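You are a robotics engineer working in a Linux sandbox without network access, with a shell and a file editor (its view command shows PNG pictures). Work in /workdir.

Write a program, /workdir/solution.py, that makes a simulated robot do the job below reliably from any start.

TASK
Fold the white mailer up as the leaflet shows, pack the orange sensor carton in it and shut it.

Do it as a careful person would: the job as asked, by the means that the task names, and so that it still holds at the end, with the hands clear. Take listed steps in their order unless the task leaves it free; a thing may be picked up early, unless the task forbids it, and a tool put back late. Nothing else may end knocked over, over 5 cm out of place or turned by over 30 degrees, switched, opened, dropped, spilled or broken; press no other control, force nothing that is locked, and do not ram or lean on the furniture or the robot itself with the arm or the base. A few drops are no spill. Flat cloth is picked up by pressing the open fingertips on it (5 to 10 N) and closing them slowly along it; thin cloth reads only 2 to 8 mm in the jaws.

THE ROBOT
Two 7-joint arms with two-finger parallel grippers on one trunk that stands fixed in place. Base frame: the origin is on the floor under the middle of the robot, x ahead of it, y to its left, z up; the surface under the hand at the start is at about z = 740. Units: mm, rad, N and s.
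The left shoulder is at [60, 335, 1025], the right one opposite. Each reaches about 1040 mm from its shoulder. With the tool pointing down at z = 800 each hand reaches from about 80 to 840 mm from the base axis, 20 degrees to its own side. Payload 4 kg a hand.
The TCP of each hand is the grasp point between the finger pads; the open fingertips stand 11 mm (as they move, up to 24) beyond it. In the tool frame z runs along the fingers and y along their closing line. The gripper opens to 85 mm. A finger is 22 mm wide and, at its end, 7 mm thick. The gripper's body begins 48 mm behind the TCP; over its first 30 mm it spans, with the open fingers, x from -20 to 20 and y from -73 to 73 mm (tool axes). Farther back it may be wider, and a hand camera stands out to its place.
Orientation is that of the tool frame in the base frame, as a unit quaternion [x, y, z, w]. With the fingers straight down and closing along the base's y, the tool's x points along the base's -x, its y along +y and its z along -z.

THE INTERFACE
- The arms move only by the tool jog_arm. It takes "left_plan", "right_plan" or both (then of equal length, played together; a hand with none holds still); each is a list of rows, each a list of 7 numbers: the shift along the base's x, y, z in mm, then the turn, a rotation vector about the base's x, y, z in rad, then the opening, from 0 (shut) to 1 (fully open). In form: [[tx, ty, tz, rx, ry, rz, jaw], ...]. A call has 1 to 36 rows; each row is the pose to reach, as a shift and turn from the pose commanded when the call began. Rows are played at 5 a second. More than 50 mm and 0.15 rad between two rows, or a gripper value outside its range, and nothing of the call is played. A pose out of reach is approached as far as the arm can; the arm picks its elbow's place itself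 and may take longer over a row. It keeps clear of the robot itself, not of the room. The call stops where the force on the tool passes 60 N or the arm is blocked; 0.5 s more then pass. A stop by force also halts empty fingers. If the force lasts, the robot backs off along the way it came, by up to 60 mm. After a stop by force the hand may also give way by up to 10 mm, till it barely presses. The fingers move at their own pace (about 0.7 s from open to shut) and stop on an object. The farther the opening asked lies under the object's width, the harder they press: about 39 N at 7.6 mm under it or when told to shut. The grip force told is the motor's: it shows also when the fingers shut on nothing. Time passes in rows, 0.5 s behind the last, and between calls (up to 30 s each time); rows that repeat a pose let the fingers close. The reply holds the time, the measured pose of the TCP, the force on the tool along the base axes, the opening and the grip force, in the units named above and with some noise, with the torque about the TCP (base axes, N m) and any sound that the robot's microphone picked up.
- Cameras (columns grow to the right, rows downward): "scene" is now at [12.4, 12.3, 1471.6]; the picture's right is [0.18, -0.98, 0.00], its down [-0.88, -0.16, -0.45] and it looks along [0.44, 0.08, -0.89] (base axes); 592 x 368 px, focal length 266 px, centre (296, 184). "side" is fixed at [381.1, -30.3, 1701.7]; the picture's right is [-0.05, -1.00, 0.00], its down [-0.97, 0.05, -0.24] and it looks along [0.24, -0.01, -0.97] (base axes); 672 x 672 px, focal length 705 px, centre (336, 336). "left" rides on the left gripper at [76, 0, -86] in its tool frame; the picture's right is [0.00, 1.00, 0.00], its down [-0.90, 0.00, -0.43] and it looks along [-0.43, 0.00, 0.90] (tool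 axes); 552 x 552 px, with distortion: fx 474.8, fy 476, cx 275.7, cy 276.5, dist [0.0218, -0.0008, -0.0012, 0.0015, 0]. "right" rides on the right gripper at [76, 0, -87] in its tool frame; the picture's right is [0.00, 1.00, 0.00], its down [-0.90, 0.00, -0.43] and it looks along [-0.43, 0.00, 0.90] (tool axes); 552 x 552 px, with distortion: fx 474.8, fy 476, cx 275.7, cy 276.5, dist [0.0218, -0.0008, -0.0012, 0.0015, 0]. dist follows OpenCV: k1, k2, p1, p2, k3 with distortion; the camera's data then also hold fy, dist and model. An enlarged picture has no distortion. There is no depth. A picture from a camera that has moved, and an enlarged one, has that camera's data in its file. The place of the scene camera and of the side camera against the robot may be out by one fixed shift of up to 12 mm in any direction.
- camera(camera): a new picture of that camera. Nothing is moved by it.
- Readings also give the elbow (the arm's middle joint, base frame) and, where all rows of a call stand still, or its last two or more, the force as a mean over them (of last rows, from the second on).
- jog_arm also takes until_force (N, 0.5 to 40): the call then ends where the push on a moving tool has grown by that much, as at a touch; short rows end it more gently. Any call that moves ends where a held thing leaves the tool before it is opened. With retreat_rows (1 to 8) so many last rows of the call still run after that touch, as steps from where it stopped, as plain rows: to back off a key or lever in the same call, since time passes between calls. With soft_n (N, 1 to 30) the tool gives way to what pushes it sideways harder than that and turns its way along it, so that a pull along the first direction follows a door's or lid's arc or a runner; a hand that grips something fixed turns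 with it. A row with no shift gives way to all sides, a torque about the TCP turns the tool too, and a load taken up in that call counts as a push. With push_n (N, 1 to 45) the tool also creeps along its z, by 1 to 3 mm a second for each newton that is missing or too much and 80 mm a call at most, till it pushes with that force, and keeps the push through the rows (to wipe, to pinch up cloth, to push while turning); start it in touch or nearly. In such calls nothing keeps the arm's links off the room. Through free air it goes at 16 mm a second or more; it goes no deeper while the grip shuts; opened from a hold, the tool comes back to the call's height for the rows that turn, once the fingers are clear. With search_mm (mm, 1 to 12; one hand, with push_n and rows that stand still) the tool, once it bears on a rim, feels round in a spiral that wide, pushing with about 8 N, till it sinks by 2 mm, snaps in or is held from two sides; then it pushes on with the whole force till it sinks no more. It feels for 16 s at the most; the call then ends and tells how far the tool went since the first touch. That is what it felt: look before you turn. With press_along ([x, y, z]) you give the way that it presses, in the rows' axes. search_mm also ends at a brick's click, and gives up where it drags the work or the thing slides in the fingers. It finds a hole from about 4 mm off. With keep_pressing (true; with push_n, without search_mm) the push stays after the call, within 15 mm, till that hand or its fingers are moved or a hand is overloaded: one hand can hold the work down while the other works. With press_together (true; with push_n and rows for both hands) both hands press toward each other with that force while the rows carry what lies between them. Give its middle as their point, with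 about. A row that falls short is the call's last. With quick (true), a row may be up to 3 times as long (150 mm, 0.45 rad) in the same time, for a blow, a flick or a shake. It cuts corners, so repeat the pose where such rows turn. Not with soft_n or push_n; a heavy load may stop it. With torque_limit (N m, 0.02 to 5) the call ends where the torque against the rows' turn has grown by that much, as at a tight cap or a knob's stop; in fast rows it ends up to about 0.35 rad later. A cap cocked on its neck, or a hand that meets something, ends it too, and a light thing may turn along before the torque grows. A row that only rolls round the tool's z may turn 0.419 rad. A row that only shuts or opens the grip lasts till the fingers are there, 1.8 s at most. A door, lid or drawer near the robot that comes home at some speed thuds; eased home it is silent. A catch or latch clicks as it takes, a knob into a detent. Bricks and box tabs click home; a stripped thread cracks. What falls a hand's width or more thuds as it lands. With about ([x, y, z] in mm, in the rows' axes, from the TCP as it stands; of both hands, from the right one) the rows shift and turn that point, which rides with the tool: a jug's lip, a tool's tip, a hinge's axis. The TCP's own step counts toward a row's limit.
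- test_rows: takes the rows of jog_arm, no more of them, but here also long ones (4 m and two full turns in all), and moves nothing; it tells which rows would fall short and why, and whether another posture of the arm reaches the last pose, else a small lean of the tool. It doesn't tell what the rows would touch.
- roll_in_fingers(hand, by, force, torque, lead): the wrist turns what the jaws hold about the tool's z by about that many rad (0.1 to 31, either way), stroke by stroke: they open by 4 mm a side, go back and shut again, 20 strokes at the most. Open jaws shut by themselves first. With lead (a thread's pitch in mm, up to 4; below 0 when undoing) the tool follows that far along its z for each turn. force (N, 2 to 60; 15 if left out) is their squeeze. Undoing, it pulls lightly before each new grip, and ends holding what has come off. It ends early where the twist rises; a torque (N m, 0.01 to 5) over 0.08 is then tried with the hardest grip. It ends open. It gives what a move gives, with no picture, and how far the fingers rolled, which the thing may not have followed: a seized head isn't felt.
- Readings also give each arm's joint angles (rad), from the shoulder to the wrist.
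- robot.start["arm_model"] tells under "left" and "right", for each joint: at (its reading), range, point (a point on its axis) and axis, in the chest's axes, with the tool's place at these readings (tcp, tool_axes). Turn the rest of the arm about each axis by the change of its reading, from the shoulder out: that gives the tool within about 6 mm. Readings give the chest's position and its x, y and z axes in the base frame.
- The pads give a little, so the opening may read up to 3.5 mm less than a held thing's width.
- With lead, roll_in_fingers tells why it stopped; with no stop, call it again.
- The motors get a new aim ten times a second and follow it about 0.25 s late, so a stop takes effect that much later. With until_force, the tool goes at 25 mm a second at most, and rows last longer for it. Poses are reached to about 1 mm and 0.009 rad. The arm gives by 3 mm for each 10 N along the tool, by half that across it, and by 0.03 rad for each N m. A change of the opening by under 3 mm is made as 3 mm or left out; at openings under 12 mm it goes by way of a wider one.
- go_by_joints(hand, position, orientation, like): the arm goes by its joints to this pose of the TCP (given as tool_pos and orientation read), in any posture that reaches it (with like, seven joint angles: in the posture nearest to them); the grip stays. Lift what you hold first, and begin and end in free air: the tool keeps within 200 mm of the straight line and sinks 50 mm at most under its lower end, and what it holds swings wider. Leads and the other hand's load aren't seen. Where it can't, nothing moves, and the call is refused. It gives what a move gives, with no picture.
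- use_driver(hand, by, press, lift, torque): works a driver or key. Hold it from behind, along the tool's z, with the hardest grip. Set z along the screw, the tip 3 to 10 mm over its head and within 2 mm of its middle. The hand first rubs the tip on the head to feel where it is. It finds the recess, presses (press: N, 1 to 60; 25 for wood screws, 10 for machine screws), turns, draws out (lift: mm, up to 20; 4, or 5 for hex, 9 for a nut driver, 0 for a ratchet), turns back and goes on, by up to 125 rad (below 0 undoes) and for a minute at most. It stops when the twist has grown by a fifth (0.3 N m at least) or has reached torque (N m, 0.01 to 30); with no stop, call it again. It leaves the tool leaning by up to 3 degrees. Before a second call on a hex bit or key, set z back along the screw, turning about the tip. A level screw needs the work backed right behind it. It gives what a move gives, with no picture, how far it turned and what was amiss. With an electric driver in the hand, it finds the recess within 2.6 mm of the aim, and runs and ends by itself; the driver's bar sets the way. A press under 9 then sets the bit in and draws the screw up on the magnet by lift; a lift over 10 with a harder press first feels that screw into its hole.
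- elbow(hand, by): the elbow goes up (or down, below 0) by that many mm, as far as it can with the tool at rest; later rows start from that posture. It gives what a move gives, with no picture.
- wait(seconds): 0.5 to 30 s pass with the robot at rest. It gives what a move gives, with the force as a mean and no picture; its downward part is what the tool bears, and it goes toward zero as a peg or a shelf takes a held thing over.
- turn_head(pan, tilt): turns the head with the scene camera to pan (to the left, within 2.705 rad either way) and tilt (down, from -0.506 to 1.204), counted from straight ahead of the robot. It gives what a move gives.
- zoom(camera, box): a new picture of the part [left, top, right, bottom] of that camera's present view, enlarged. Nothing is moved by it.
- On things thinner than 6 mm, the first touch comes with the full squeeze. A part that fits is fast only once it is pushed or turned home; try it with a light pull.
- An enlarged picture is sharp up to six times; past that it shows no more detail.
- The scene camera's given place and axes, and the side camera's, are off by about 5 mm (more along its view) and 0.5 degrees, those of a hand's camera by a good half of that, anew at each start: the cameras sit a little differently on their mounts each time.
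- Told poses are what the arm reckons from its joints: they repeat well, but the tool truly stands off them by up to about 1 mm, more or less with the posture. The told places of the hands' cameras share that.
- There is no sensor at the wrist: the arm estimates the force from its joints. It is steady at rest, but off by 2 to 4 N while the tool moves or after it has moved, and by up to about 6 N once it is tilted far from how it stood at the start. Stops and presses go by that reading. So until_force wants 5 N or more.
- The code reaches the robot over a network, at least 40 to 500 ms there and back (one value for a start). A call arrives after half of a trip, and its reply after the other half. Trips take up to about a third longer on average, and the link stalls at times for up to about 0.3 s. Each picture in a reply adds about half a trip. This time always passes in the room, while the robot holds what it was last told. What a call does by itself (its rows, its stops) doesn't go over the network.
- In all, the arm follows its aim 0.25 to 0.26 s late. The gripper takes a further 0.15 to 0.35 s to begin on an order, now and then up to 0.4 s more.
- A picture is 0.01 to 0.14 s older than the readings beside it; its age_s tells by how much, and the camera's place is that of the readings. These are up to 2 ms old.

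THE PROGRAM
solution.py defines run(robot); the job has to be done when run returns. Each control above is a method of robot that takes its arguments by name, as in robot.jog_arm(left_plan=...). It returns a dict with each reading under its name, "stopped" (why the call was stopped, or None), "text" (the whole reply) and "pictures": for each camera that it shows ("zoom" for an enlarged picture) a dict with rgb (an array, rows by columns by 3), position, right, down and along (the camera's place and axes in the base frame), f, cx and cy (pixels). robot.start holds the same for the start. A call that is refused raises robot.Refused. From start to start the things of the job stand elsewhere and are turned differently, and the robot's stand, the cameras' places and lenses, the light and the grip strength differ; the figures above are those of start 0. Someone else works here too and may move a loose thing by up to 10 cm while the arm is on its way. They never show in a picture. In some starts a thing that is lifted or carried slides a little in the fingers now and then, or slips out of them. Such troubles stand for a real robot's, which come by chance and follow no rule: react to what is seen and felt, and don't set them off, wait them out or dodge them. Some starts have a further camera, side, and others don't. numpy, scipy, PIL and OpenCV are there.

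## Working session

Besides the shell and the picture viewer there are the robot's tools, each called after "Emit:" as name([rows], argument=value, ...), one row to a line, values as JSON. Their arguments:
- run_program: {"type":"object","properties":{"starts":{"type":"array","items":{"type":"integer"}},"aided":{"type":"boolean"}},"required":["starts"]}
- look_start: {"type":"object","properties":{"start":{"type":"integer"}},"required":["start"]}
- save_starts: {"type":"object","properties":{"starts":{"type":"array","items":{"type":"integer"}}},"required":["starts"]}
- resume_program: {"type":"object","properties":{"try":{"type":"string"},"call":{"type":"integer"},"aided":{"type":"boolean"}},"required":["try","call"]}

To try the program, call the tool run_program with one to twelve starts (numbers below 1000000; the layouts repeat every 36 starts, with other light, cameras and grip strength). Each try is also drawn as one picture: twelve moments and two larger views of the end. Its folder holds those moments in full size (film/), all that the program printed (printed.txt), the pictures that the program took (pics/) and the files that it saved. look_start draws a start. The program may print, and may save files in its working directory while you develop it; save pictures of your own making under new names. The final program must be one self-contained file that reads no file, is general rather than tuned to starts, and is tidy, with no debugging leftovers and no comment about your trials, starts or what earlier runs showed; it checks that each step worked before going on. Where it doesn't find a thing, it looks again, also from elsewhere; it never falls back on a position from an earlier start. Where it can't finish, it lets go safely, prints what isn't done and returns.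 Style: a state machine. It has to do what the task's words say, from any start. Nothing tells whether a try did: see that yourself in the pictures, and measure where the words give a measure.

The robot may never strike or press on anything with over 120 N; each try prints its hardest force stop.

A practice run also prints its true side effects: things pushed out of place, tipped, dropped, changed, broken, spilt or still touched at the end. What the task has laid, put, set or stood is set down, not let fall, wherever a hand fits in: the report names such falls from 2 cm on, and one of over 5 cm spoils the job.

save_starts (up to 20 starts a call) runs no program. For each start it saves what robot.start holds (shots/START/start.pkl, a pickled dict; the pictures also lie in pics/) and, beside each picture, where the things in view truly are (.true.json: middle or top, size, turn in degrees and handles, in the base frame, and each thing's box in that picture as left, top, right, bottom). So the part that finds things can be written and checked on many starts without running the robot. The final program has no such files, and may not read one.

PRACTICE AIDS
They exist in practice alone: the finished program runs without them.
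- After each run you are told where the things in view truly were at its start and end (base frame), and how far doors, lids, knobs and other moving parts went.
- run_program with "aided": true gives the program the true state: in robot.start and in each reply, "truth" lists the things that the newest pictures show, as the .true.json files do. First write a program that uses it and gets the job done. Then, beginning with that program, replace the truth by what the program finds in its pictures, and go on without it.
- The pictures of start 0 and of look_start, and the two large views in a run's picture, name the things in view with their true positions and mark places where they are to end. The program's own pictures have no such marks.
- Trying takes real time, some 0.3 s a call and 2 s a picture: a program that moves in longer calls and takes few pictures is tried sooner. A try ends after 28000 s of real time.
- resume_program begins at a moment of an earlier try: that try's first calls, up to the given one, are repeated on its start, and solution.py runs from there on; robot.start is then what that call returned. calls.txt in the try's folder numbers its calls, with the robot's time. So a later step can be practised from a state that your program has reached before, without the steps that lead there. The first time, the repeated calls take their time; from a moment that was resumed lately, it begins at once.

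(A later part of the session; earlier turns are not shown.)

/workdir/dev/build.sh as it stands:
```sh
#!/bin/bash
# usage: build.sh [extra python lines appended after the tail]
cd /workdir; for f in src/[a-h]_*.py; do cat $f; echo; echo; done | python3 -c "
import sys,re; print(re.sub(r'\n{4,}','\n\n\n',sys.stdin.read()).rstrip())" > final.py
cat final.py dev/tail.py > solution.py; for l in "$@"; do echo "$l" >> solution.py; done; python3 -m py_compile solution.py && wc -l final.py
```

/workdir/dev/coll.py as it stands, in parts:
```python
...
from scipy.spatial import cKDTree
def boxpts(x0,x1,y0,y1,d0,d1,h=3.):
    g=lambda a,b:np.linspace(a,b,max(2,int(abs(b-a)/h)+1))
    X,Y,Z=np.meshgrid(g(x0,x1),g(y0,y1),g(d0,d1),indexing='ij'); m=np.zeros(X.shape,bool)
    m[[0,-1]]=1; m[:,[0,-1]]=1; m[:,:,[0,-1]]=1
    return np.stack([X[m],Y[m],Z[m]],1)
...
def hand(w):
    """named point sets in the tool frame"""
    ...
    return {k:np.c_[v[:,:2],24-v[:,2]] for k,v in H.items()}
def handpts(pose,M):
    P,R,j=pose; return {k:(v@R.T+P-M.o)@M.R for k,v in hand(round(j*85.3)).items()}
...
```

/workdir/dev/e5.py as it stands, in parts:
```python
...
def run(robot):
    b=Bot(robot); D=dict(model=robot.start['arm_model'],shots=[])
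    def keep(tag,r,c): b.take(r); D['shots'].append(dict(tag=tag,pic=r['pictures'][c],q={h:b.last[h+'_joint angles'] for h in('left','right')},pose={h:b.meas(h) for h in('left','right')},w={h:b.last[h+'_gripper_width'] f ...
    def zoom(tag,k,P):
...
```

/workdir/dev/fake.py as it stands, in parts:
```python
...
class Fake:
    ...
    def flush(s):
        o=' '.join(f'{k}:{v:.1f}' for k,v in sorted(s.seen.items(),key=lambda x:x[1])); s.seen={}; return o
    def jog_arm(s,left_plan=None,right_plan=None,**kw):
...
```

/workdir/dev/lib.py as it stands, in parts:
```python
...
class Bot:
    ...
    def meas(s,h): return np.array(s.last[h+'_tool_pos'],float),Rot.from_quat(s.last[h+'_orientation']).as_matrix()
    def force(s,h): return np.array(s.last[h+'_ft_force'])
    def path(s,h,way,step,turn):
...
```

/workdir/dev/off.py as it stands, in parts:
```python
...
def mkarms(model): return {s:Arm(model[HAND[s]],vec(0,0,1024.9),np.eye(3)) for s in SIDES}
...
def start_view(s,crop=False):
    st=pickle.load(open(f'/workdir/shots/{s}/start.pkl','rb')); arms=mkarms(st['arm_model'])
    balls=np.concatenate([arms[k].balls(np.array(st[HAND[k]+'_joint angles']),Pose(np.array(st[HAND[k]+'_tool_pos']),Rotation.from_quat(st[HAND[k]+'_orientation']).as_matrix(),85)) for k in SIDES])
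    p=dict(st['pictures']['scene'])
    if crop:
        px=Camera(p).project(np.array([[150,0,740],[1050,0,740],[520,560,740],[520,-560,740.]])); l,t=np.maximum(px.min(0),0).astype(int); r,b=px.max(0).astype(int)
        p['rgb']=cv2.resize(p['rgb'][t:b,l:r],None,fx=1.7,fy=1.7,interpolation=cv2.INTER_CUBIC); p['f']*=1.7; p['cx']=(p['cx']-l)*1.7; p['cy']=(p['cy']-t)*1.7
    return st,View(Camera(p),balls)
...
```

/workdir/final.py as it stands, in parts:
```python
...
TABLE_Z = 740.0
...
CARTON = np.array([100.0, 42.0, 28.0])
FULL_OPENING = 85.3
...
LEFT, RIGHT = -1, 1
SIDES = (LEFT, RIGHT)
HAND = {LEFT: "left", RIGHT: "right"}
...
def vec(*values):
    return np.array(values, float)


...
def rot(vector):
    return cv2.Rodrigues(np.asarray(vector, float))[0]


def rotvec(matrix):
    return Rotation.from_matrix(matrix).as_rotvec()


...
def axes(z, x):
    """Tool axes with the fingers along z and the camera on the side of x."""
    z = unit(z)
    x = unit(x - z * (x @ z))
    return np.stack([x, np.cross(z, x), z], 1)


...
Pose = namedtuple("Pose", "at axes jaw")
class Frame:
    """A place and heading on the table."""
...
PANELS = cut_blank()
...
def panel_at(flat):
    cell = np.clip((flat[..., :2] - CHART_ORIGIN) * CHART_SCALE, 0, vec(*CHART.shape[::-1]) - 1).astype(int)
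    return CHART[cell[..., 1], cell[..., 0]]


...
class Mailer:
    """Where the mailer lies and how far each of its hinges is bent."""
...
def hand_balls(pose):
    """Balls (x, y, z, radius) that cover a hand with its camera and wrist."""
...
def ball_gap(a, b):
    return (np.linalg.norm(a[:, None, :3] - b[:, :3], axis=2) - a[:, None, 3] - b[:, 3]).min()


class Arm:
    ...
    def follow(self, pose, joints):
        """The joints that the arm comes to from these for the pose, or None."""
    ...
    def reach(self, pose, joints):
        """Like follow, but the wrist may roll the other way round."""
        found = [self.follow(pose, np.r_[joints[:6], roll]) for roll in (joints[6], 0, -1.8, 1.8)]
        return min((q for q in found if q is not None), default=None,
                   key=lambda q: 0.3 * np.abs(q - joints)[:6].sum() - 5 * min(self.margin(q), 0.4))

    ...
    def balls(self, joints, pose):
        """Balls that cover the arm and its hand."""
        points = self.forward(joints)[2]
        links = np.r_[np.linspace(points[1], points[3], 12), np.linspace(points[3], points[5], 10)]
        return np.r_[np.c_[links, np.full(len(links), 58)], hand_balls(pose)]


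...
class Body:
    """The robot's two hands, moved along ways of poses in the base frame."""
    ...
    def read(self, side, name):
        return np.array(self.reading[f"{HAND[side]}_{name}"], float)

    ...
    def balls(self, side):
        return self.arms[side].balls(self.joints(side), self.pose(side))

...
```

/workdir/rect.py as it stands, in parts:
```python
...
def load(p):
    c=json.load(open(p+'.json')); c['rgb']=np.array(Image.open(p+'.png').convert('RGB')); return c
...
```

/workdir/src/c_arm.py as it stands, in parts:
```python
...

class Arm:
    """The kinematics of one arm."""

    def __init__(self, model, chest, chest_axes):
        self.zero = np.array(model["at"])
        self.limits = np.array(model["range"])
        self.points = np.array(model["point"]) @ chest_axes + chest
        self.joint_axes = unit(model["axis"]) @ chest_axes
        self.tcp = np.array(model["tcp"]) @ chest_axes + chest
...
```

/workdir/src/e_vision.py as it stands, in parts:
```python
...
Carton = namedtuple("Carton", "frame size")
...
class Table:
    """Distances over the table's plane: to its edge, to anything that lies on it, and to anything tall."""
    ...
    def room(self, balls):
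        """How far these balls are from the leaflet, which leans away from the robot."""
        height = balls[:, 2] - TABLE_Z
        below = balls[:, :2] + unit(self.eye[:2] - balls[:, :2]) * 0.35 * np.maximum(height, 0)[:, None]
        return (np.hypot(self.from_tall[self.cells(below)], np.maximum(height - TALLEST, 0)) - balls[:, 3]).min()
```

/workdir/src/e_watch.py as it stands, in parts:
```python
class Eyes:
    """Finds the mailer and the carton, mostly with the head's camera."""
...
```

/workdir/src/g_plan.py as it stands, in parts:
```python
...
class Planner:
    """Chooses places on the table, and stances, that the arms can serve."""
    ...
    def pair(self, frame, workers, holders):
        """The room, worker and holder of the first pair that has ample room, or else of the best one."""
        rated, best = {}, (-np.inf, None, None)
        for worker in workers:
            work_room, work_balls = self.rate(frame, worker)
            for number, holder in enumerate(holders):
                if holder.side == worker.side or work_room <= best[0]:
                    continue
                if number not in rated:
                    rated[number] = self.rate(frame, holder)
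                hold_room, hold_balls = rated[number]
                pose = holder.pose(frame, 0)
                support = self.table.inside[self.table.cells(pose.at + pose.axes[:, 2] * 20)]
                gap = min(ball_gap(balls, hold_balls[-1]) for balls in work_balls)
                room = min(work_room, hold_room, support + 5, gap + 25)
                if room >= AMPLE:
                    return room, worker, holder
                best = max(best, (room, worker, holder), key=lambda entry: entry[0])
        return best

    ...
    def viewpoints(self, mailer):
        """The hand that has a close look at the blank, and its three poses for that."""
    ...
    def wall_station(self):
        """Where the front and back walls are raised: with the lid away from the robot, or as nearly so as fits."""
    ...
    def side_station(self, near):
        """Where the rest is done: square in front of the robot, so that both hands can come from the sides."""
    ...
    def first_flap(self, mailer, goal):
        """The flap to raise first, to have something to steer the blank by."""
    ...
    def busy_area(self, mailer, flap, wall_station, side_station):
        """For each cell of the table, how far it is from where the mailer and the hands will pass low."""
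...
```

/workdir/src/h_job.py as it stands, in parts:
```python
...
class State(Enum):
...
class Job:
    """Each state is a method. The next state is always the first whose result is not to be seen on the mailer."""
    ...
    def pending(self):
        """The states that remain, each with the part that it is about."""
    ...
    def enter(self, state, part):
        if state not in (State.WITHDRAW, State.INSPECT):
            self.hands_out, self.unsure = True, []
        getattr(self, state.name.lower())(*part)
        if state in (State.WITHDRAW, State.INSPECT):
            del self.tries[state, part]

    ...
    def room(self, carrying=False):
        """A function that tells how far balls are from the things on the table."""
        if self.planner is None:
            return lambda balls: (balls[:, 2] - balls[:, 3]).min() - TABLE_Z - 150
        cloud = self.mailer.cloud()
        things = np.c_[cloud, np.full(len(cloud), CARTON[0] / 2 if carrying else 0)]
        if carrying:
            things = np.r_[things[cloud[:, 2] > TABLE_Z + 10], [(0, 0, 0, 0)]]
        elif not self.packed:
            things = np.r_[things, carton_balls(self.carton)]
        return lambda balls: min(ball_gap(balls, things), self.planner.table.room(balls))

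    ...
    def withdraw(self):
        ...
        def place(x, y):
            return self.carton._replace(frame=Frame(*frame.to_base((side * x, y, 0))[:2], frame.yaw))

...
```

```bash
cd /workdir; cat > dev/dry2.py <<'E'
exec(open('/workdir/dev/off.py').read())
import sys,functools
from scipy.spatial import cKDTree
A=vec; tip_len=tip_length
src=open('/workdir/dev/coll.py').read(); exec(src[src.index('def boxpts'):src.index('def handpts')])
def handpts(p): return {k:v[::2]@p.axes.T+p.at for k,v in hand(round(p.jaw)).items()}
DENSE=vec(*[(x,y,1.5) for x in np.arange(-207,207,3) for y in np.arange(-107,255,3)]); DENSE=DENSE[panel_at(DENSE)>=0]; DP=panel_at(DENSE); PN=list(PANELS)
class Fake:
    class Refused(Exception): pass
    def __init__(s,st):
        s.arms=mkarms(st['arm_model']); s.t=0; s.seen={}; s.free=False; s.job=None; s.last=None
        s.S={k:[Pose(np.array(st[HAND[k]+'_tool_pos']),Rotation.from_quat(st[HAND[k]+'_orientation']).as_matrix(),85),np.array(st[HAND[k]+'_joint angles'])] for k in SIDES}
        s.start=dict(st,**s.reply())
    def reply(s):
        r=dict(clock=s.t,stopped=None,text='')
        for k,(p,q) in s.S.items():
            h=HAND[k]; r.update({h+'_tool_pos':p.at,h+'_orientation':Rotation.from_matrix(p.axes).as_quat(),h+'_gripper_width':p.jaw,h+'_ft_force':np.zeros(3),h+'_joint angles':q})
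        return r
    def note(s,k,v): s.seen[k]=min(s.seen.get(k,1e9),v)
    def jog_arm(s,left_plan=None,right_plan=None,**kw):
        W={k:p for k,p in((LEFT,left_plan),(RIGHT,right_plan)) if p}; S0={k:s.S[k][0] for k in W}; m=s.job.mailer
        if m is not s.last: s.last=m; s.tree=cKDTree(m.place(DP,DENSE))
        for i in range(len(next(iter(W.values())))):
            s.t+=0.2
            for k in W:
                r=W[k][i]; p=Pose(S0[k].at+r[:3],rot(r[3:6])@S0[k].axes,r[6]*FULL_OPENING); h=HAND[k][0]
                assert np.linalg.norm(p.at-s.S[k][0].at)<50 and np.linalg.norm(rotvec(p.axes@s.S[k][0].axes.T))<0.15
                q=s.arms[k].follow(p,s.S[k][1])
                if q is None: s.note(h+'-NOIK'+'t'*s.free,0); q=s.arms[k].reach(p,s.S[k][1]); q=s.S[k][1] if q is None else q
                g=np.minimum(q-s.arms[k].limits[:,0],s.arms[k].limits[:,1]-q)
                if g.min()<0.08: s.note(h+'-J%d'%(g.argmin()+1),g.min())
                s.S[k]=[p,q]
                if FINE:
                  for n,P in handpts(p).items():
                    if not s.free and n in('pad','backing'): continue
                    d,j=s.tree.query(P,distance_upper_bound=7); a=d.argmin()
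                    if d[a]<7: s.note(f"{h}{'T'*s.free}-{n}/{PN[DP[j[a]]]}",d[a]-1.5)
                    if P[:,2].min()<TABLE_Z+4: s.note(f'{h}-{n}/table',P[:,2].min()-TABLE_Z)
                g=s.job.planner.table.room(hand_balls(p))
                if g<5: s.note(h+'-leaflet',g)
            g=ball_gap(*[s.arms[k].balls(s.S[k][1],s.S[k][0]) for k in SIDES])
            if g<0:
                a,b=[np.concatenate(list(handpts(s.S[k][0]).values()))[::2] for k in SIDES]; d=cKDTree(a).query(b,distance_upper_bound=30)[0].min()
                s.note('balls',g)
                if d<15: s.note('HANDS'+'t'*s.free,d)
        s.t+=0.8; return s.reply()
    def wait(s,seconds): s.t+=seconds+0.3; return s.reply()
Eyes.mailer=lambda self,m,h=():m
Eyes.carton=lambda self,m,c:c
Job.check_grip=lambda *a:None
_travel=Body.travel
def travel(self,*a):
    self.robot.free=True
    try: _travel(self,*a)
    finally: self.robot.free=False
Body.travel=travel
maps=pickle.load(open('/workdir/data/maps.pkl','rb')); FINE=sys.argv[1]=='fine'
for s in map(int,sys.argv[2:]):
    st=pickle.load(open(f'/workdir/shots/{s}/start.pkl','rb')); mp,cp,td=maps[s]; t=Table.__new__(Table); t.__dict__.update(td)
    r=Fake(st); j=r.job=Job(r); j.mailer=Mailer(Frame(*mp)); j.carton=Carton(Frame(*cp),CARTON); P=j.planner=Planner(j.body.arms,t)
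    j.withdraw(); side,poses=P.viewpoints(j.mailer)
    for p in poses: j.travel(side,p)
    j.withdraw(); print(f'--- {s}',r.seen); r.seen={}
    a=P.wall_station(); j.stations=a,P.side_station(a); j.first_flap=P.first_flap(j.mailer,a); j.from_busy=P.busy_area(j.mailer,j.first_flap,*j.stations); t0=time.time()
    while pend:=list(j.pending()):
        state,part=pend[0]; j.tries[state,part]+=1
        if j.tries[state,part]>3: print('GIVE UP',state,part); break
        try: j.enter(state,part)
        except Setback as e: print('  SETBACK',state.name,part,e)
        if state not in(State.WITHDRAW,State.INSPECT): name=state.name+str(part)
        if state is State.INSPECT:
            if FINE or r.seen: print(f'{r.t:.0f}',name,' '.join(f'{k}:{v:.1f}' for k,v in r.seen.items()).replace("'",'').replace(', ',''),flush=True)
            r.seen={}
    print('end',round(r.t),'cpu',round(time.time()-t0))
E
OMP_NUM_THREADS=1 timeout 550 python3 dev/dry2.py fine 0
```

```text
--- 0 {}
41 PARK() 
75 LIFT('front',) l-link/front:-1.2
100 STEER(0,) 
134 LIFT('tuck',) r-link/tuck:-0.4 balls:-4.1 HANDS:10.1
173 SWING() l-link/tuck:1.5
212 CREASE(1,) r-black/tuck:-1.2 r-link/lid:-1.3 r-palm/lid:-1.5 r-cyl/tuck:-1.0 r-black/lid:-1.3 r-link/(wing1):-1.1
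256 CREASE(-1,) l-link/front:-0.4
299 FOLD_EARS(1,) r-black/(inner1):4.5 r-link/(front ear1):-0.5 r-link/(back ear1):-1.0
357 FOLD_EARS(-1,) l-black/(inner-1):4.5 l-link/(front ear-1):-0.5 l-cam/table:-8.4 l-link/(back ear-1):-1.0
416 RAISE_SIDE(1,) lT-link/tuck:2.3 lT-black/tuck:-0.5 l-black/tuck:-1.2 l-black/lid:-1.3 r-link/(inner1):-1.3 r-black/(wing1):-0.5 r-black/tuck:0.4
475 RAISE_SIDE(-1,) rT-link/tuck:1.7 rT-black/tuck:-0.5 r-black/tuck:-1.2 r-black/lid:-1.3 l-link/(inner-1):-1.3 l-black/(wing-1):-0.5 l-black/tuck:0.3
540 LOCK_SIDE(1,) r-link/tuck:-1.4 r-link/(inner1):-1.0 r-link/(wing1):-1.4 r-black/tuck:-1.0 r-cyl/tuck:2.0 r-black/lid:-1.1 r-black/(wing1):-0.6 r-link/(ridge1):0.2 rT-black/tuck:-1.4 rT-link/tuck:-1.0 r-link/lid:-1.4
606 LOCK_SIDE(-1,) l-link/tuck:-1.4 l-link/(inner-1):-1.0 l-link/(wing-1):-1.4 l-black/tuck:-1.0 l-cyl/tuck:2.0 l-black/lid:-1.1 l-black/(wing-1):-0.6 l-link/(ridge-1):0.2 lT-black/tuck:-1.3 lT-link/tuck:-1.0 l-link/lid:-1.4
648 PACK() l-link/tuck:-1.3 l-link/lid:-1.2 l-palm/tuck:-1.2 l-cyl/tuck:-0.8 l-palm/lid:-1.3 l-vis/tuck:-0.5 l-cyl/lid:-1.0
701 BEND_FLAPS() l-link/(wing-1):-0.5 r-link/(wing1):0.1 r-link/tuck:2.6
748 SHUT() 
end 748 cpu 10
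```

```bash
cd /workdir; python3 - <<'E'
def sub(f,a,b,n=1):
    s=open(f).read(); assert a in s,(f,a); open(f,'w').write(s.replace(a,b,n))
sub('src/h_job.py','''        return lambda balls: min(ball_gap(balls, things), self.planner.table.room(balls))''','''        return lambda balls: min(ball_gap(balls, things), self.planner.table.room(balls))''')
sub('src/e_vision.py','''        """How far these balls are from the leaflet, which leans away from the robot."""''','''        """How far these balls are from the leaflet, which leans away from the robot."""''')
sub('src/h_job.py','''        return lambda balls: min(ball_gap(balls, things), self.planner.table.room(balls))''','''        return lambda balls: min(ball_gap(balls, things), self.planner.table.room(balls), over_table(balls))''')
sub('src/h_job.py','''            return lambda balls: (balls[:, 2] - balls[:, 3]).min() - TABLE_Z - 150''','''            return lambda balls: over_table(balls) - 150''')
sub('src/c_arm.py','''class Arm:''','''def over_table(balls):
    return (balls[:, 2] - balls[:, 3]).min() - TABLE_Z


class Arm:''')
E
export OMP_NUM_THREADS=1; (timeout 560 python3 dev/dry2.py coarse $(seq 0 17) > o1.txt 2>&1 &) ; timeout 560 python3 dev/dry2.py coarse $(seq 18 35) > o2.txt 2>&1; sleep 5; cat o1.txt o2.txt | sed 's/balls:[-0-9.]* *//' | grep -v ') *$' | grep -v '^end'| cut -c1-150
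```

```text
--- 0 {}
134 LIFT('tuck',) HANDS:10.1
361 FOLD_EARS(-1,) l-J7:0.0
--- 1 {}
127 LIFT('tuck',) HANDS:9.5
309 FOLD_EARS(1,) r-J7:0.0
--- 2 {}
129 LIFT('tuck',) HANDS:10.1
355 FOLD_EARS(-1,) l-J7:0.0
--- 3 {}
139 LIFT('tuck',) HANDS:0.7
365 FOLD_EARS(-1,) l-J7:0.0
--- 4 {}
117 LIFT('tuck',) HANDS:0.7
343 FOLD_EARS(-1,) l-J7:0.0
--- 5 {}
75 LIFT('front',) HANDS:11.0 r-NOIKt:0.0 r-J6:0.0
133 LIFT('tuck',) HANDS:0.5
331 FOLD_EARS(1,) r-J7:0.0
--- 6 {}
129 LIFT('tuck',) HANDS:9.5
313 FOLD_EARS(1,) r-J7:0.1
--- 7 {}
--- 8 {}
74 LIFT('front',) HANDS:3.7
130 LIFT('tuck',) HANDS:9.5
--- 9 {}
80 LIFT('front',) HANDS:12.9 r-J6:0.0
136 LIFT('tuck',) HANDS:9.5
367 FOLD_EARS(-1,) l-leaflet:4.4
--- 10 {}
132 LIFT('tuck',) HANDS:10.1
359 FOLD_EARS(-1,) l-J7:0.0
--- 11 {}
131 LIFT('tuck',) HANDS:10.1
358 FOLD_EARS(-1,) l-J7:0.0
--- 12 {}
41 PARK() l-leaflet:2.0
134 LIFT('tuck',) HANDS:10.1
361 FOLD_EARS(-1,) l-J7:0.0
651 PACK() l-leaflet:-0.4
--- 13 {}
134 LIFT('tuck',) HANDS:9.5
366 FOLD_EARS(-1,) l-leaflet:-4.4
--- 14 {}
354 FOLD_EARS(-1,) l-J7:0.0
--- 15 {}
45 PARK() l-leaflet:-2.0
138 LIFT('tuck',) HANDS:10.1
365 FOLD_EARS(-1,) l-J7:0.0
658 PACK() l-leaflet:-2.0
--- 16 {}
136 LIFT('tuck',) HANDS:0.7
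364 FOLD_EARS(-1,) l-J7:0.1
--- 17 {}
133 LIFT('tuck',) HANDS:0.7
361 FOLD_EARS(-1,) l-J7:0.1
--- 18 {}
128 LIFT('tuck',) HANDS:10.1
354 FOLD_EARS(-1,) l-J7:0.0
--- 19 {}
90 LIFT('front',) r-J6:0.0
146 LIFT('tuck',) HANDS:10.1
329 FOLD_EARS(1,) r-J7:0.1
379 FOLD_EARS(-1,) l-leaflet:-20.4
667 PACK() l-leaflet:-22.0
721 BEND_FLAPS() l-leaflet:-4.6
--- 20 {}
139 LIFT('tuck',) HANDS:0.7
365 FOLD_EARS(-1,) l-J7:0.0
--- 21 {}
51 PARK() l-J7:0.1 l-leaflet:2.8
143 LIFT('tuck',) HANDS:10.1
376 FOLD_EARS(-1,) l-J7:0.1
665 PACK() l-leaflet:3.6
--- 22 {}
138 LIFT('tuck',) HANDS:0.5
387 FOLD_EARS(-1,) l-J7:0.0
--- 23 {}
131 LIFT('tuck',) HANDS:0.7
358 FOLD_EARS(-1,) l-J7:0.0
--- 24 {}
137 LIFT('tuck',) HANDS:10.1
320 FOLD_EARS(1,) r-J7:0.1
--- 25 {}
134 LIFT('tuck',) HANDS:9.5
318 FOLD_EARS(1,) r-J7:0.1
--- 26 {}
134 LIFT('tuck',) HANDS:9.5
--- 27 {}
132 LIFT('tuck',) HANDS:0.7
359 FOLD_EARS(-1,) l-J7:0.0
--- 28 {}
135 LIFT('tuck',) HANDS:10.1
361 FOLD_EARS(-1,) l-J7:0.0
--- 29 {}
131 LIFT('tuck',) HANDS:10.1
315 FOLD_EARS(1,) r-J7:0.1
--- 30 {}
134 LIFT('tuck',) HANDS:10.1
360 FOLD_EARS(-1,) l-J7:0.0
--- 31 {}
131 LIFT('tuck',) HANDS:10.1
357 FOLD_EARS(-1,) l-J7:0.0
646 PACK() l-leaflet:2.8
--- 32 {}
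136 LIFT('tuck',) HANDS:10.1
363 FOLD_EARS(-1,) l-J7:0.0
--- 33 {}
142 LIFT('tuck',) HANDS:0.9
388 FOLD_EARS(-1,) l-J7:0.0
--- 34 {}
137 LIFT('tuck',) HANDS:9.5
348 FOLD_EARS(-1,) l-leaflet:-9.2
--- 35 {}
382 FOLD_EARS(-1,) l-J7:0.0
```

```bash
cd /workdir; sed -i 's/support + 5, gap + 25)/support + 5, gap + 12)/' src/g_plan.py; export OMP_NUM_THREADS=1; (timeout 560 python3 dev/dry2.py coarse 3 5 8 19 > o1.txt 2>&1 &) ; timeout 560 python3 dev/dry2.py coarse 22 33 0 9 > o2.txt 2>&1; sleep 15; cat o1.txt o2.txt | sed 's/balls:[-0-9.]* *//' | grep -v ') *$' | cut -c1-150; dev/build.sh
```

```text
--- 3 {}
end 738 cpu 11
--- 5 {}
140 LIFT('tuck',) HANDS:1.9
338 FOLD_EARS(1,) r-J7:0.0
end 819 cpu 13
--- 8 {}
end 740 cpu 10
--- 19 {}
332 FOLD_EARS(1,) r-J7:0.1
381 FOLD_EARS(-1,) l-leaflet:-20.4
669 PACK() l-leaflet:-22.0
723 BEND_FLAPS() l-leaflet:-4.6
end 771 cpu 10
--- 22 {}
386 FOLD_EARS(-1,) l-J7:0.0
end 769 cpu 12
--- 33 {}
140 LIFT('tuck',) HANDS:1.9
386 FOLD_EARS(-1,) l-J7:0.0
end 776 cpu 11
--- 0 {}
358 FOLD_EARS(-1,) l-J7:0.0
end 749 cpu 10
--- 9 {}
78 LIFT('front',) r-J6:0.0
363 FOLD_EARS(-1,) l-leaflet:4.4
end 745 cpu 10
1746 final.py
```

Emit:
run_program(starts=[0,14,25,33], aided=true)

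```text
start 0: the program ran to its end; ended at 787 s after 343 calls; force stops 5, the hardest at 64 N; side effects: none; picture: runs/051_start0/film.png
truly, at the start (base frame, mm): white mailer middle [540.0, -113.0, 741.0], turned -163.0 degrees; orange sensor carton middle [610.0, 83.0, 754.0], turned -105.0 degrees; white mailer inside top [541.0, -116.0, 743.0], turned -163.0 degrees; white mailer left front ear middle [621.0, -8.0, 741.0], turned to -0.0 degrees (shut 90.0, open 0.0); white mailer front wall middle [518.0, -37.0, 741.0], turned to 0.0 degrees (shut 90.0, open 0.0); white mailer right lid wing middle [492.0, -291.0, 741.0], turned to 0.0 degrees (shut 90.0, open 0.0); white mailer right back ear middle [460.0, -218.0, 741.0], turned to 0.0 degrees (shut 90.0, open 0.0); white mailer lid middle [585.0, -263.0, 741.0], turned to -0.0 degrees (shut 90.0, open 0.0); white mailer back wall middle [563.0, -188.0, 741.0], turned to -0.0 degrees (shut 90.0, open 0.0); white mailer right outer wall middle [429.0, -146.0, 741.0], turned to -0.0 degrees (shut 90.0, open 0.0); white mailer right front ear middle [415.0, -69.0, 741.0], turned to -0.0 degrees (shut 90.0, open 0.0); white mailer right wall top middle [399.0, -155.0, 741.0], turned to -0.0 degrees (shut 90.0, open 0.0); white mailer tuck flap middle [606.0, -333.0, 741.0], turned to -0.0 degrees (shut 90.0, open 0.0); white mailer right inner wall middle [371.0, -163.0, 741.0], turned to -0.0 degrees (shut 90.0, open 0.0); white mailer left outer wall middle [651.0, -79.0, 741.0], turned to -0.0 degrees (shut 90.0, open 0.0); white mailer left wall top middle [681.0, -71.0, 741.0], turned to -0.0 degrees (shut 90.0, open 0.0)
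truly, at the end (base frame, mm): white mailer middle [448.0, -42.0, 741.0], turned -91.0 degrees; orange sensor carton middle [636.0, 167.0, 754.0], turned -105.0 degrees; white mailer inside top [452.0, -42.0, 743.0], turned -91.0 degrees; blue patch lead middle [512.0, -463.0, 742.0]; white mailer right lid wing middle [495.0, -140.0, 847.0], turned to 0.2 degrees (shut 90.0, open 0.0); white mailer right inner wall middle [446.0, -144.0, 811.0], turned to 26.6 degrees (shut 90.0, open 0.0); green patch lead middle [513.0, -549.0, 742.0]; white mailer right wall top middle [445.0, -163.0, 788.0], turned to 54.9 degrees (shut 90.0, open 0.0); blue plug middle [614.0, -440.0, 746.0], turned -90.0 degrees; green plug middle [614.0, -526.0, 746.0], turned -90.0 degrees; white mailer right outer wall middle [446.0, -148.0, 763.0], turned to 52.0 degrees (shut 90.0, open 0.0); blue plug middle [638.0, -483.0, 746.0], turned -90.0 degrees; white mailer left inner wall middle [450.0, 96.0, 812.0], turned to 25.1 degrees (shut 90.0, open 0.0); white mailer tuck flap middle [491.0, -43.0, 920.0], turned to -3.5 degrees (shut 90.0, open 0.0); white mailer right front ear middle [415.0, -126.0, 769.0], turned to 90.5 degrees (shut 90.0, open 0.0); white mailer right back ear middle [476.0, -128.0, 769.0], turned to 90.0 degrees (shut 90.0, open 0.0)
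truly, parts that move: white mailer left front ear turns from 90 (shut) to 0 (open) degrees: -0 at the start, -41.7 to 172 on the way, 92.7 at the end; white mailer front wall turns from 90 (shut) to 0 (open) degrees: 0 at the start, 0 to 151.9 on the way, 86 at the end; white mailer right lid wing turns from 90 (shut) to 0 (open) degrees: 0 at the start, 0 to 0.3 on the way, 0.2 at the end; white mailer right back ear turns from 90 (shut) to 0 (open) degrees: 0 at the start, -51.8 to 172 on the way, 90 at the end; white mailer lid turns from 90 (shut) to 0 (open) degrees: -0 at the start, -0 to 24.3 on the way, 8 at the end; white mailer back wall turns from 90 (shut) to 0 (open) degrees: -0 at the start, -0.1 to 154.5 on the way, 87.8 at the end; white mailer right outer wall turns from 90 (shut) to 0 (open) degrees: -0 at the start, -3.3 to 90.8 on the way, 52 at the end; white mailer right front ear turns from 90 (shut) to 0 (open) degrees: -0 at the start, -41.7 to 172 on the way, 90.5 at the end
Setback while trying to roll a side wall over into its slot: stopped in row 26 (right hand): the force on the tool passed its limit at 62 N (the readings are from after the stop)
Setback while trying to roll a side wall over into its slot: stopped in row 26 (right hand): the force on the tool passed its limit at 64 N (the readings are from after the stop)
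Setback while trying to roll a side wall over into its slot: stopped in row 26 (right hand): the force on the tool passed its limit at 63 N (the readings are from after the stop)
Setback while trying to roll a side wall over into its slot: stopped in row 26 (right hand): the force on the tool passed its limit at 62 N (the readings are from after the stop)
Setback while trying to roll a side wall over into its slot: stopped in row 26 (right hand): the force on the tool passed its limit at 62 N (the readings are from after the stop)
Not done: roll a side wall over into its slot; pack the carton; bend the wings and the tuck flap; shut the lid
t=787 LOCK_SIDE 1 {'LOCK_SIDE(1,)': 6} @448,-42,-91.0 fr=86 ba=88 li=8 tu=-4 Lfe=93 Lbe=91 Lo=47 Li=25 Rfe=90 Rbe=90 Ro=52 Rr=55 Ri=27

start 14: the program ran to its end; ended at 1000 s after 424 calls; force stops 5, the hardest at 67 N; side effects: none; picture: runs/051_start14/film.png
truly, at the start (base frame, mm): white mailer middle [671.0, -85.0, 741.0], turned 142.0 degrees; orange sensor carton middle [450.0, 100.0, 754.0], turned 28.0 degrees; white mailer inside top [669.0, -88.0, 743.0], turned 142.0 degrees; white mailer tuck flap middle [530.0, -266.0, 741.0], turned to -0.0 degrees (shut 90.0, open 0.0); white mailer lid middle [575.0, -208.0, 741.0], turned to -0.0 degrees (shut 90.0, open 0.0); white mailer right lid wing middle [498.0, -149.0, 741.0], turned to 0.0 degrees (shut 90.0, open 0.0); white mailer right inner wall middle [532.0, 24.0, 741.0], turned to -0.0 degrees (shut 90.0, open 0.0); white mailer right wall top middle [556.0, 6.0, 741.0], turned to -0.0 degrees (shut 90.0, open 0.0); white mailer right front ear middle [634.0, 42.0, 741.0], turned to -0.0 degrees (shut 90.0, open 0.0); white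 mailer left lid wing middle [651.0, -268.0, 741.0], turned to 0.0 degrees (shut 90.0, open 0.0); white mailer back wall middle [623.0, -147.0, 741.0], turned to -0.0 degrees (shut 90.0, open 0.0); white mailer right back ear middle [539.0, -80.0, 741.0], turned to 0.0 degrees (shut 90.0, open 0.0); white mailer right outer wall middle [580.0, -13.0, 741.0], turned to -0.0 degrees (shut 90.0, open 0.0); white mailer left back ear middle [708.0, -212.0, 741.0], turned to 0.0 degrees (shut 90.0, open 0.0); mailer leaflet middle [841.0, 152.0, 873.0], turned -46.0 degrees; white mailer front wall middle [720.0, -23.0, 741.0], turned to 0.0 degrees (shut 90.0, open 0.0)
truly, at the end (base frame, mm): white mailer middle [436.0, -43.0, 741.0], turned -92.0 degrees; orange sensor carton middle [603.0, 328.0, 754.0], turned 27.0 degrees; white mailer inside top [440.0, -44.0, 743.0], turned -92.0 degrees; white mailer right lid wing middle [476.0, -142.0, 846.0], turned to 0.3 degrees (shut 90.0, open 0.0); white mailer right wall top middle [433.0, -129.0, 796.0], turned to 92.8 degrees (shut 90.0, open 0.0); white mailer tuck flap middle [471.0, -45.0, 919.0], turned to -5.2 degrees (shut 90.0, open 0.0); white mailer right outer wall middle [433.0, -132.0, 769.0], turned to 89.5 degrees (shut 90.0, open 0.0); white mailer right front ear middle [404.0, -127.0, 767.0], turned to 89.4 degrees (shut 90.0, open 0.0); white mailer right inner wall middle [433.0, -125.0, 769.0], turned to 86.4 degrees (shut 90.0, open 0.0); white mailer right back ear middle [462.0, -129.0, 768.0], turned to 89.4 degrees (shut 90.0, open 0.0); white mailer left lid wing middle [483.0, 52.0, 847.0], turned to -1.2 degrees (shut 90.0, open 0.0); white mailer lid middle [480.0, -45.0, 846.0], turned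 to 8.6 degrees (shut 90.0, open 0.0); white mailer left wall top middle [440.0, 78.0, 788.0], turned to 56.7 degrees (shut 90.0, open 0.0); white mailer left inner wall middle [439.0, 53.0, 804.0], turned to 43.2 degrees (shut 90.0, open 0.0); white mailer left outer wall middle [439.0, 62.0, 763.0], turned to 51.7 degrees (shut 90.0, open 0.0); white mailer left front ear middle [410.0, 42.0, 767.0], turned to 91.6 degrees (shut 90.0, open 0.0)
truly, parts that move: white mailer tuck flap turns from 90 (shut) to 0 (open) degrees: -0 at the start, -52.4 to 89.5 on the way, -5.2 at the end; white mailer lid turns from 90 (shut) to 0 (open) degrees: -0 at the start, -0 to 24.3 on the way, 8.6 at the end; white mailer right lid wing turns from 90 (shut) to 0 (open) degrees: 0 at the start, 0 to 0.6 on the way, 0.3 at the end; white mailer right inner wall turns from 90 (shut) to 0 (open) degrees: -0 at the start, -0 to 103.6 on the way, 86.4 at the end; white mailer right wall top turns from 90 (shut) to 0 (open) degrees: -0 at the start, -2.3 to 97.1 on the way, 92.8 at the end; white mailer right front ear turns from 90 (shut) to 0 (open) degrees: -0 at the start, -47.3 to 172 on the way, 89.4 at the end; white mailer left lid wing turns from 90 (shut) to 0 (open) degrees: 0 at the start, -1.4 to 0.3 on the way, -1.2 at the end; white mailer back wall turns from 90 (shut) to 0 (open) degrees: -0 at the start, -0.4 to 155.6 on the way, 90 at the end
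Setback while trying to slide the mailer into reach: the fingers don't have the flap
Setback while trying to fold the ears in: stopped in row 4 (left hand): the force on the tool passed its limit at 60 N (the readings are from after the stop)
Setback while trying to roll a side wall over into its slot: stopped in row 26 (left hand): the force on the tool passed its limit at 65 N (the readings are from after the stop)
Setback while trying to roll a side wall over into its slot: stopped in row 26 (left hand): the force on the tool passed its limit at 63 N (the readings are from after the stop)
Setback while trying to roll a side wall over into its slot: stopped in row 26 (left hand): the force on the tool passed its limit at 67 N (the readings are from after the stop)
Setback while trying to roll a side wall over into its slot: stopped in row 26 (left hand): the force on the tool passed its limit at 64 N (the readings are from after the stop)
Not done: roll a side wall over into its slot; pack the carton; bend the wings and the tuck flap; shut the lid
t=999 LOCK_SIDE -1 {'STEER(0,)': 2, 'FOLD_EARS(1,)': 2, 'LOCK_SIDE(-1,)': 6} @436,-43,-92.0 fr=90 ba=90 li=9 tu=-5 Lfe=92 Lbe=90 Lo=52 Lr=57 Li=43 Rfe=89 Rbe=89 Ro=90 Rr=93 Ri=86

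start 25: the program ran to its end; ended at 1130 s after 436 calls; force stops 5, the hardest at 68 N; side effects: none; picture: runs/051_start25/film.png
truly, at the start (base frame, mm): white mailer middle [635.0, -168.0, 741.0], turned -59.0 degrees; orange sensor carton middle [518.0, 163.0, 754.0], turned 124.0 degrees; white mailer inside top [638.0, -166.0, 743.0], turned -59.0 degrees; white mailer left inner wall middle [545.0, -15.0, 741.0], turned to -0.0 degrees (shut 90.0, open 0.0); white mailer left wall top middle [560.0, -41.0, 741.0], turned to -0.0 degrees (shut 90.0, open 0.0); white mailer front wall middle [567.0, -207.0, 741.0], turned to 0.0 degrees (shut 90.0, open 0.0); white mailer left outer wall middle [576.0, -68.0, 741.0], turned to -0.0 degrees (shut 90.0, open 0.0); white mailer left back ear middle [647.0, -36.0, 741.0], turned to 0.0 degrees (shut 90.0, open 0.0); white mailer right front ear middle [622.0, -299.0, 741.0], turned to -0.0 degrees (shut 90.0, open 0.0); white mailer left front ear middle [513.0, -114.0, 741.0], turned to -0.0 degrees (shut 90.0, open 0.0); white mailer left lid wing middle [721.0, -4.0, 741.0], turned to 0.0 degrees (shut 90.0, open 0.0); white mailer right outer wall middle [694.0, -267.0, 741.0], turned to -0.0 degrees (shut 90.0, open 0.0); white mailer right wall top middle [709.0, -294.0, 741.0], turned to -0.0 degrees (shut 90.0, open 0.0); white mailer right inner wall middle [725.0, -320.0, 741.0], turned to -0.0 degrees (shut 90.0, open 0.0); white mailer back wall middle [703.0, -127.0, 741.0], turned to -0.0 degrees (shut 90.0, open 0.0); white mailer lid middle [770.0, -88.0, 741.0], turned to -0.0 degrees (shut 90.0, open 0.0)
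truly, at the end (base frame, mm): white mailer middle [415.0, 0.0, 741.0], turned -90.0 degrees; orange sensor carton middle [637.0, 167.0, 754.0], turned 125.0 degrees; white mailer inside top [419.0, 0.0, 743.0], turned -90.0 degrees; white mailer left lid wing middle [460.0, 97.0, 847.0], turned to 0.2 degrees (shut 90.0, open 0.0); white mailer right lid wing middle [460.0, -97.0, 847.0], turned to 0.3 degrees (shut 90.0, open 0.0); white mailer left wall top middle [415.0, 122.0, 788.0], turned to 54.9 degrees (shut 90.0, open 0.0); white mailer left inner wall middle [415.0, 102.0, 810.0], turned to 27.4 degrees (shut 90.0, open 0.0); white mailer right wall top middle [415.0, -85.0, 796.0], turned to 93.1 degrees (shut 90.0, open 0.0); white mailer left outer wall middle [415.0, 106.0, 763.0], turned to 51.5 degrees (shut 90.0, open 0.0); white mailer right outer wall middle [415.0, -88.0, 769.0], turned to 89.5 degrees (shut 90.0, open 0.0); white mailer left back ear middle [444.0, 85.0, 768.0], turned to 90.4 degrees (shut 90.0, open 0.0); white mailer right back ear middle [444.0, -85.0, 768.0], turned to 89.4 degrees (shut 90.0, open 0.0); white mailer left front ear middle [386.0, 85.0, 767.0], turned to 90.2 degrees (shut 90.0, open 0.0); white mailer right front ear middle [386.0, -85.0, 767.0], turned to 89.4 degrees (shut 90.0, open 0.0); white mailer right inner wall middle [415.0, -81.0, 769.0], turned to 86.2 degrees (shut 90.0, open 0.0); white mailer tuck flap middle [453.0, 0.0, 919.0], turned to -4.9 degrees (shut 90.0, open 0.0)
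truly, parts that move: white mailer left inner wall turns from 90 (shut) to 0 (open) degrees: -0 at the start, -0 to 82.5 on the way, 27.4 at the end; white mailer left wall top turns from 90 (shut) to 0 (open) degrees: -0 at the start, -2.4 to 95 on the way, 54.9 at the end; white mailer front wall turns from 90 (shut) to 0 (open) degrees: 0 at the start, 0 to 153.7 on the way, 90.4 at the end; white mailer left outer wall turns from 90 (shut) to 0 (open) degrees: -0 at the start, -2.6 to 90.6 on the way, 51.5 at the end; white mailer left back ear turns from 90 (shut) to 0 (open) degrees: 0 at the start, -48.4 to 172 on the way, 90.4 at the end; white mailer right front ear turns from 90 (shut) to 0 (open) degrees: -0 at the start, -48.3 to 172 on the way, 89.4 at the end; white mailer left front ear turns from 90 (shut) to 0 (open) degrees: -0 at the start, -48.3 to 172 on the way, 90.2 at the end; white mailer left lid wing turns from 90 (shut) to 0 (open) degrees: 0 at the start, 0 to 0.3 on the way, 0.2 at the end
Setback while trying to slide the mailer into reach: the fingers don't have the flap
Setback while trying to roll a side wall over into its slot: stopped in row 26 (left hand): the force on the tool passed its limit at 62 N (the readings are from after the stop)
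Setback while trying to roll a side wall over into its slot: stopped in row 26 (left hand): the force on the tool passed its limit at 68 N (the readings are from after the stop)
Setback while trying to roll a side wall over into its slot: stopped in row 26 (left hand): the force on the tool passed its limit at 66 N (the readings are from after the stop)
Setback while trying to roll a side wall over into its slot: stopped in row 26 (left hand): the force on the tool passed its limit at 66 N (the readings are from after the stop)
Setback while trying to roll a side wall over into its slot: stopped in row 26 (left hand): the force on the tool passed its limit at 64 N (the readings are from after the stop)
Not done: roll a side wall over into its slot; pack the carton; bend the wings and the tuck flap; shut the lid
t=1129 STEER 1 {'STEER(0,)': 2, "LIFT('tuck',)": 2, 'FOLD_EARS(1,)': 2, 'LOCK_SIDE(-1,)': 6} @415,0,-90.0 fr=90 ba=90 li=8 tu=-5 Lfe=90 Lbe=90 Lo=52 Lr=55 Li=27 Rfe=89 Rbe=89 Ro=90 Rr=93 Ri=86

start 33: the program ran to its end; ended at 1021 s after 460 calls; force stops 0; side effects: none; picture: runs/051_start33/film.png
truly, at the start (base frame, mm): white mailer middle [359.0, -180.0, 742.0], turned -129.0 degrees; orange sensor carton middle [536.0, 152.0, 754.0], turned 41.0 degrees; white mailer inside top [362.0, -183.0, 743.0], turned -129.0 degrees; mailer leaflet middle [737.0, -35.0, 873.0], turned -98.0 degrees; white mailer left inner wall middle [470.0, -43.0, 742.0], turned to 0.0 degrees (shut 90.0, open 0.0); white mailer left wall top middle [451.0, -66.0, 742.0], turned to 0.0 degrees (shut 90.0, open 0.0); blue plug middle [488.0, -433.0, 746.0], turned -90.0 degrees; green plug middle [464.0, -476.0, 746.0], turned -90.0 degrees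; blue plug middle [463.0, -391.0, 746.0], turned -89.0 degrees; green plug middle [488.0, -519.0, 746.0], turned -90.0 degrees; white mailer left outer wall middle [432.0, -90.0, 742.0], turned to -0.0 degrees (shut 90.0, open 0.0); white mailer left front ear middle [366.0, -48.0, 742.0], turned to 0.0 degrees (shut 90.0, open 0.0); white mailer tuck flap middle [537.0, -326.0, 742.0], turned to 0.0 degrees (shut 90.0, open 0.0); yellow plug middle [464.0, -562.0, 746.0], turned -90.0 degrees; white mailer right lid wing middle [419.0, -355.0, 742.0], turned to -0.1 degrees (shut 90.0, open 0.0); white mailer left back ear middle [487.0, -146.0, 742.0], turned to -0.0 degrees (shut 90.0, open 0.0)
truly, at the end (base frame, mm): white mailer middle [442.0, -16.0, 741.0], turned -90.0 degrees; orange sensor carton middle [653.0, 265.0, 754.0], turned -4.0 degrees; white mailer inside top [446.0, -16.0, 743.0], turned -90.0 degrees; blue plug middle [465.0, -391.0, 746.0], turned -94.0 degrees; blue plug middle [488.0, -433.0, 746.0], turned -90.0 degrees; blue patch lead middle [363.0, -413.0, 742.0]; green plug middle [464.0, -476.0, 746.0], turned -90.0 degrees; green patch lead middle [363.0, -499.0, 742.0]; green plug middle [488.0, -519.0, 746.0], turned -90.0 degrees; yellow plug middle [464.0, -562.0, 746.0], turned -90.0 degrees; white mailer right lid wing middle [494.0, -112.0, 847.0], turned to 0.2 degrees (shut 90.0, open 0.0); yellow patch lead middle [363.0, -585.0, 742.0]; yellow plug middle [488.0, -605.0, 746.0], turned -90.0 degrees; white mailer left lid wing middle [492.0, 82.0, 847.0], turned to 0.1 degrees (shut 90.0, open 0.0); white mailer right wall top middle [443.0, -101.0, 796.0], turned to 91.2 degrees (shut 90.0, open 0.0); white mailer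 left wall top middle [441.0, 112.0, 784.0], turned to 48.4 degrees (shut 90.0, open 0.0)
truly, parts that move: white mailer left inner wall turns from 90 (shut) to 0 (open) degrees: 0 at the start, 0 to 119.3 on the way, 45.9 at the end; white mailer left wall top turns from 90 (shut) to 0 (open) degrees: 0 at the start, -2.4 to 94.6 on the way, 48.4 at the end; white mailer left outer wall turns from 90 (shut) to 0 (open) degrees: -0 at the start, -0.2 to 90.7 on the way, 43.9 at the end; white mailer left front ear turns from 90 (shut) to 0 (open) degrees: 0 at the start, -34.7 to 172 on the way, 90 at the end; white mailer tuck flap turns from 90 (shut) to 0 (open) degrees: 0 at the start, -30.3 to 89.3 on the way, 1.5 at the end; white mailer right lid wing turns from 90 (shut) to 0 (open) degrees: -0.1 at the start, -0.1 to 0.4 on the way, 0.2 at the end; white mailer left back ear turns from 90 (shut) to 0 (open) degrees: -0 at the start, -53 to 172 on the way, 90.4 at the end; white mailer right back ear turns from 90 (shut) to 0 (open) degrees: -0 at the start, -53 to 172 on the way, 89.4 at the end
Setback while trying to raise the back wall: a pose was out of reach
Not done: roll a side wall over into its slot; pack the carton; bend the wings and the tuck flap; shut the lid
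t=1021 LOCK_SIDE -1 {'STEER(0,)': 2, 'LOCK_SIDE(-1,)': 6} @442,-16,-90.0 fr=90 ba=90 Lfe=90 Lbe=90 Lo=44 Lr=48 Li=46 Rfe=89 Rbe=89 Ro=90 Rr=91 Ri=88
```

```bash
cd /workdir; for s in 0 14 25 33; do cp runs/051_start$s/looks.pkl data/looks_051_$s.pkl; cp runs/051_start$s/log.txt data/log_051_$s.txt; done; ls -la data; grep -E '^(==|->|SETBACK|stations)' runs/051_start25/log.txt | grep -v -E 'WITHDRAW|INSPECT' | cut -c1-150
```

```text
total 141368
drwxr-xr-x  2 agent agent     4096 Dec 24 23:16 .
drwxr-xr-x 10 agent agent     4096 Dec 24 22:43 ..
-rw-r--r--  1 agent agent    49939 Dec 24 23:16 log_051_0.txt
-rw-r--r--  1 agent agent    63997 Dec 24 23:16 log_051_14.txt
-rw-r--r--  1 agent agent    64457 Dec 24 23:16 log_051_25.txt
-rw-r--r--  1 agent agent    68413 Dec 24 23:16 log_051_33.txt
-rw-r--r--  1 agent agent 16243595 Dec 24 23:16 looks_051_0.pkl
-rw-r--r--  1 agent agent 17065864 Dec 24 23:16 looks_051_14.pkl
-rw-r--r--  1 agent agent 19151805 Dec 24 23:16 looks_051_25.pkl
-rw-r--r--  1 agent agent 14163879 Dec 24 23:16 looks_051_33.pkl
-rw-r--r--  1 agent agent 41592789 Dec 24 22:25 maps.pkl
-rw-r--r--  1 agent agent  6038399 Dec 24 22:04 survey_14.pkl
-rw-r--r--  1 agent agent  6045886 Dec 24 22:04 survey_20.pkl
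-rw-r--r--  1 agent agent  6043121 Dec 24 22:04 survey_24.pkl
-rw-r--r--  1 agent agent  6037429 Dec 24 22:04 survey_25.pkl
-rw-r--r--  1 agent agent  6045870 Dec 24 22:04 survey_33.pkl
-rw-r--r--  1 agent agent  6046838 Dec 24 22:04 survey_4.pkl
== 2 6 SURVEY
stations [array([415. ,   0. ,  -1.6]), array([415. ,   0. ,  -1.6])] front [  9.2   7.1 -20.2   1.3   3.8  -4.6]
->  SURVEY @635,-168,-59.0  
== 21 34 PARK
->  PARK @635,-168,-59.0  
== 33 62 LIFT front
->  LIFT front @637,-158,-60.0 fr=39 
== 53 109 STEER 0
SETBACK the fingers don't have the flap
->  STEER 0 @664,-142,-60.0 fr=39 
== 64 133 STEER 0
->  STEER 0 @413,-1,-90.0 fr=48 
== 76 163 LIFT tuck
->  LIFT tuck @411,-3,-90.0 fr=48 tu=20 
== 92 200 LIFT tuck
->  LIFT tuck @408,-6,-90.0 fr=48 tu=44 
== 111 243 SWING
->  SWING @408,-5,-90.0 fr=48 ba=79 li=9 tu=-2 
== 127 291 CREASE 1
->  CREASE 1 @407,-5,-91.0 fr=48 ba=92 li=9 tu=-2 Lbe=-23 Rbe=-23 
== 144 339 CREASE -1
->  CREASE -1 @410,-4,-90.0 fr=91 ba=92 li=9 tu=-2 Lfe=-24 Lbe=-23 Rfe=-24 Rbe=-23 
== 163 392 FOLD_EARS 1
->  FOLD_EARS 1 @423,9,-86.0 fr=86 ba=92 li=8 tu=-3 Lfe=-24 Lbe=-23 Rfe=94 Rbe=54 
== 189 466 FOLD_EARS 1
->  FOLD_EARS 1 @421,9,-86.0 fr=86 ba=86 li=8 tu=-3 Lfe=-24 Lbe=-23 Rfe=94 Rbe=92 
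== 206 503 FOLD_EARS -1
->  FOLD_EARS -1 @421,10,-86.0 fr=86 ba=88 li=7 tu=-3 Lfe=92 Lbe=94 Rfe=94 Rbe=92 
== 233 577 RAISE_SIDE 1
->  RAISE_SIDE 1 @421,8,-86.0 fr=86 ba=87 li=7 tu=-3 Lfe=92 Lbe=94 Rfe=94 Rbe=92 Ro=48 Ri=25 
== 255 635 RAISE_SIDE -1
->  RAISE_SIDE -1 @422,10,-86.0 fr=86 ba=87 li=7 tu=-3 Lfe=92 Lbe=94 Lo=48 Li=26 Rfe=94 Rbe=92 Ro=48 Ri=25 
== 278 698 LOCK_SIDE 1
->  LOCK_SIDE 1 @424,11,-86.0 fr=90 ba=89 li=6 tu=-4 Lfe=91 Lbe=94 Lo=48 Li=26 Rfe=89 Rbe=89 Ro=90 Rr=94 Ri=86 
== 312 779 LOCK_SIDE -1
SETBACK stopped in row 26 (left hand): the force on the tool passed its limit at 62 N (the readings are from after the stop)
->  LOCK_SIDE -1 @426,10,-86.0 fr=90 ba=89 li=6 tu=-4 Lfe=92 Lbe=94 Lo=52 Lr=55 Li=28 Rfe=89 Rbe=89 Ro=90 Rr=94 Ri=86 
== 335 843 LOCK_SIDE -1
SETBACK stopped in row 26 (left hand): the force on the tool passed its limit at 68 N (the readings are from after the stop)
->  LOCK_SIDE -1 @430,9,-87.0 fr=91 ba=89 li=7 tu=-4 Lfe=92 Lbe=93 Lo=52 Lr=55 Li=27 Rfe=89 Rbe=89 Ro=90 Rr=93 Ri=86 
== 358 909 LOCK_SIDE -1
SETBACK stopped in row 26 (left hand): the force on the tool passed its limit at 66 N (the readings are from after the stop)
->  LOCK_SIDE -1 @437,7,-89.0 fr=90 ba=90 li=8 tu=-5 Lfe=92 Lbe=93 Lo=52 Lr=55 Li=28 Rfe=89 Rbe=89 Ro=90 Rr=93 Ri=86 
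== 381 975 LOCK_SIDE -1
SETBACK stopped in row 26 (left hand): the force on the tool passed its limit at 66 N (the readings are from after the stop)
->  LOCK_SIDE -1 @441,5,-91.0 fr=91 ba=90 li=7 tu=-5 Lfe=92 Lbe=93 Lo=52 Lr=55 Li=27 Rfe=89 Rbe=89 Ro=90 Rr=93 Ri=86 
== 404 1042 LOCK_SIDE -1
SETBACK stopped in row 26 (left hand): the force on the tool passed its limit at 64 N (the readings are from after the stop)
->  LOCK_SIDE -1 @446,3,-92.0 fr=90 ba=90 li=8 tu=-5 Lfe=90 Lbe=90 Lo=52 Lr=55 Li=27 Rfe=89 Rbe=89 Ro=90 Rr=93 Ri=86 
== 427 1106 STEER 1
->  STEER 1 @415,0,-90.0 fr=90 ba=90 li=8 tu=-5 Lfe=90 Lbe=90 Lo=52 Lr=55 Li=27 Rfe=89 Rbe=89 Ro=90 Rr=93 Ri=86 
```

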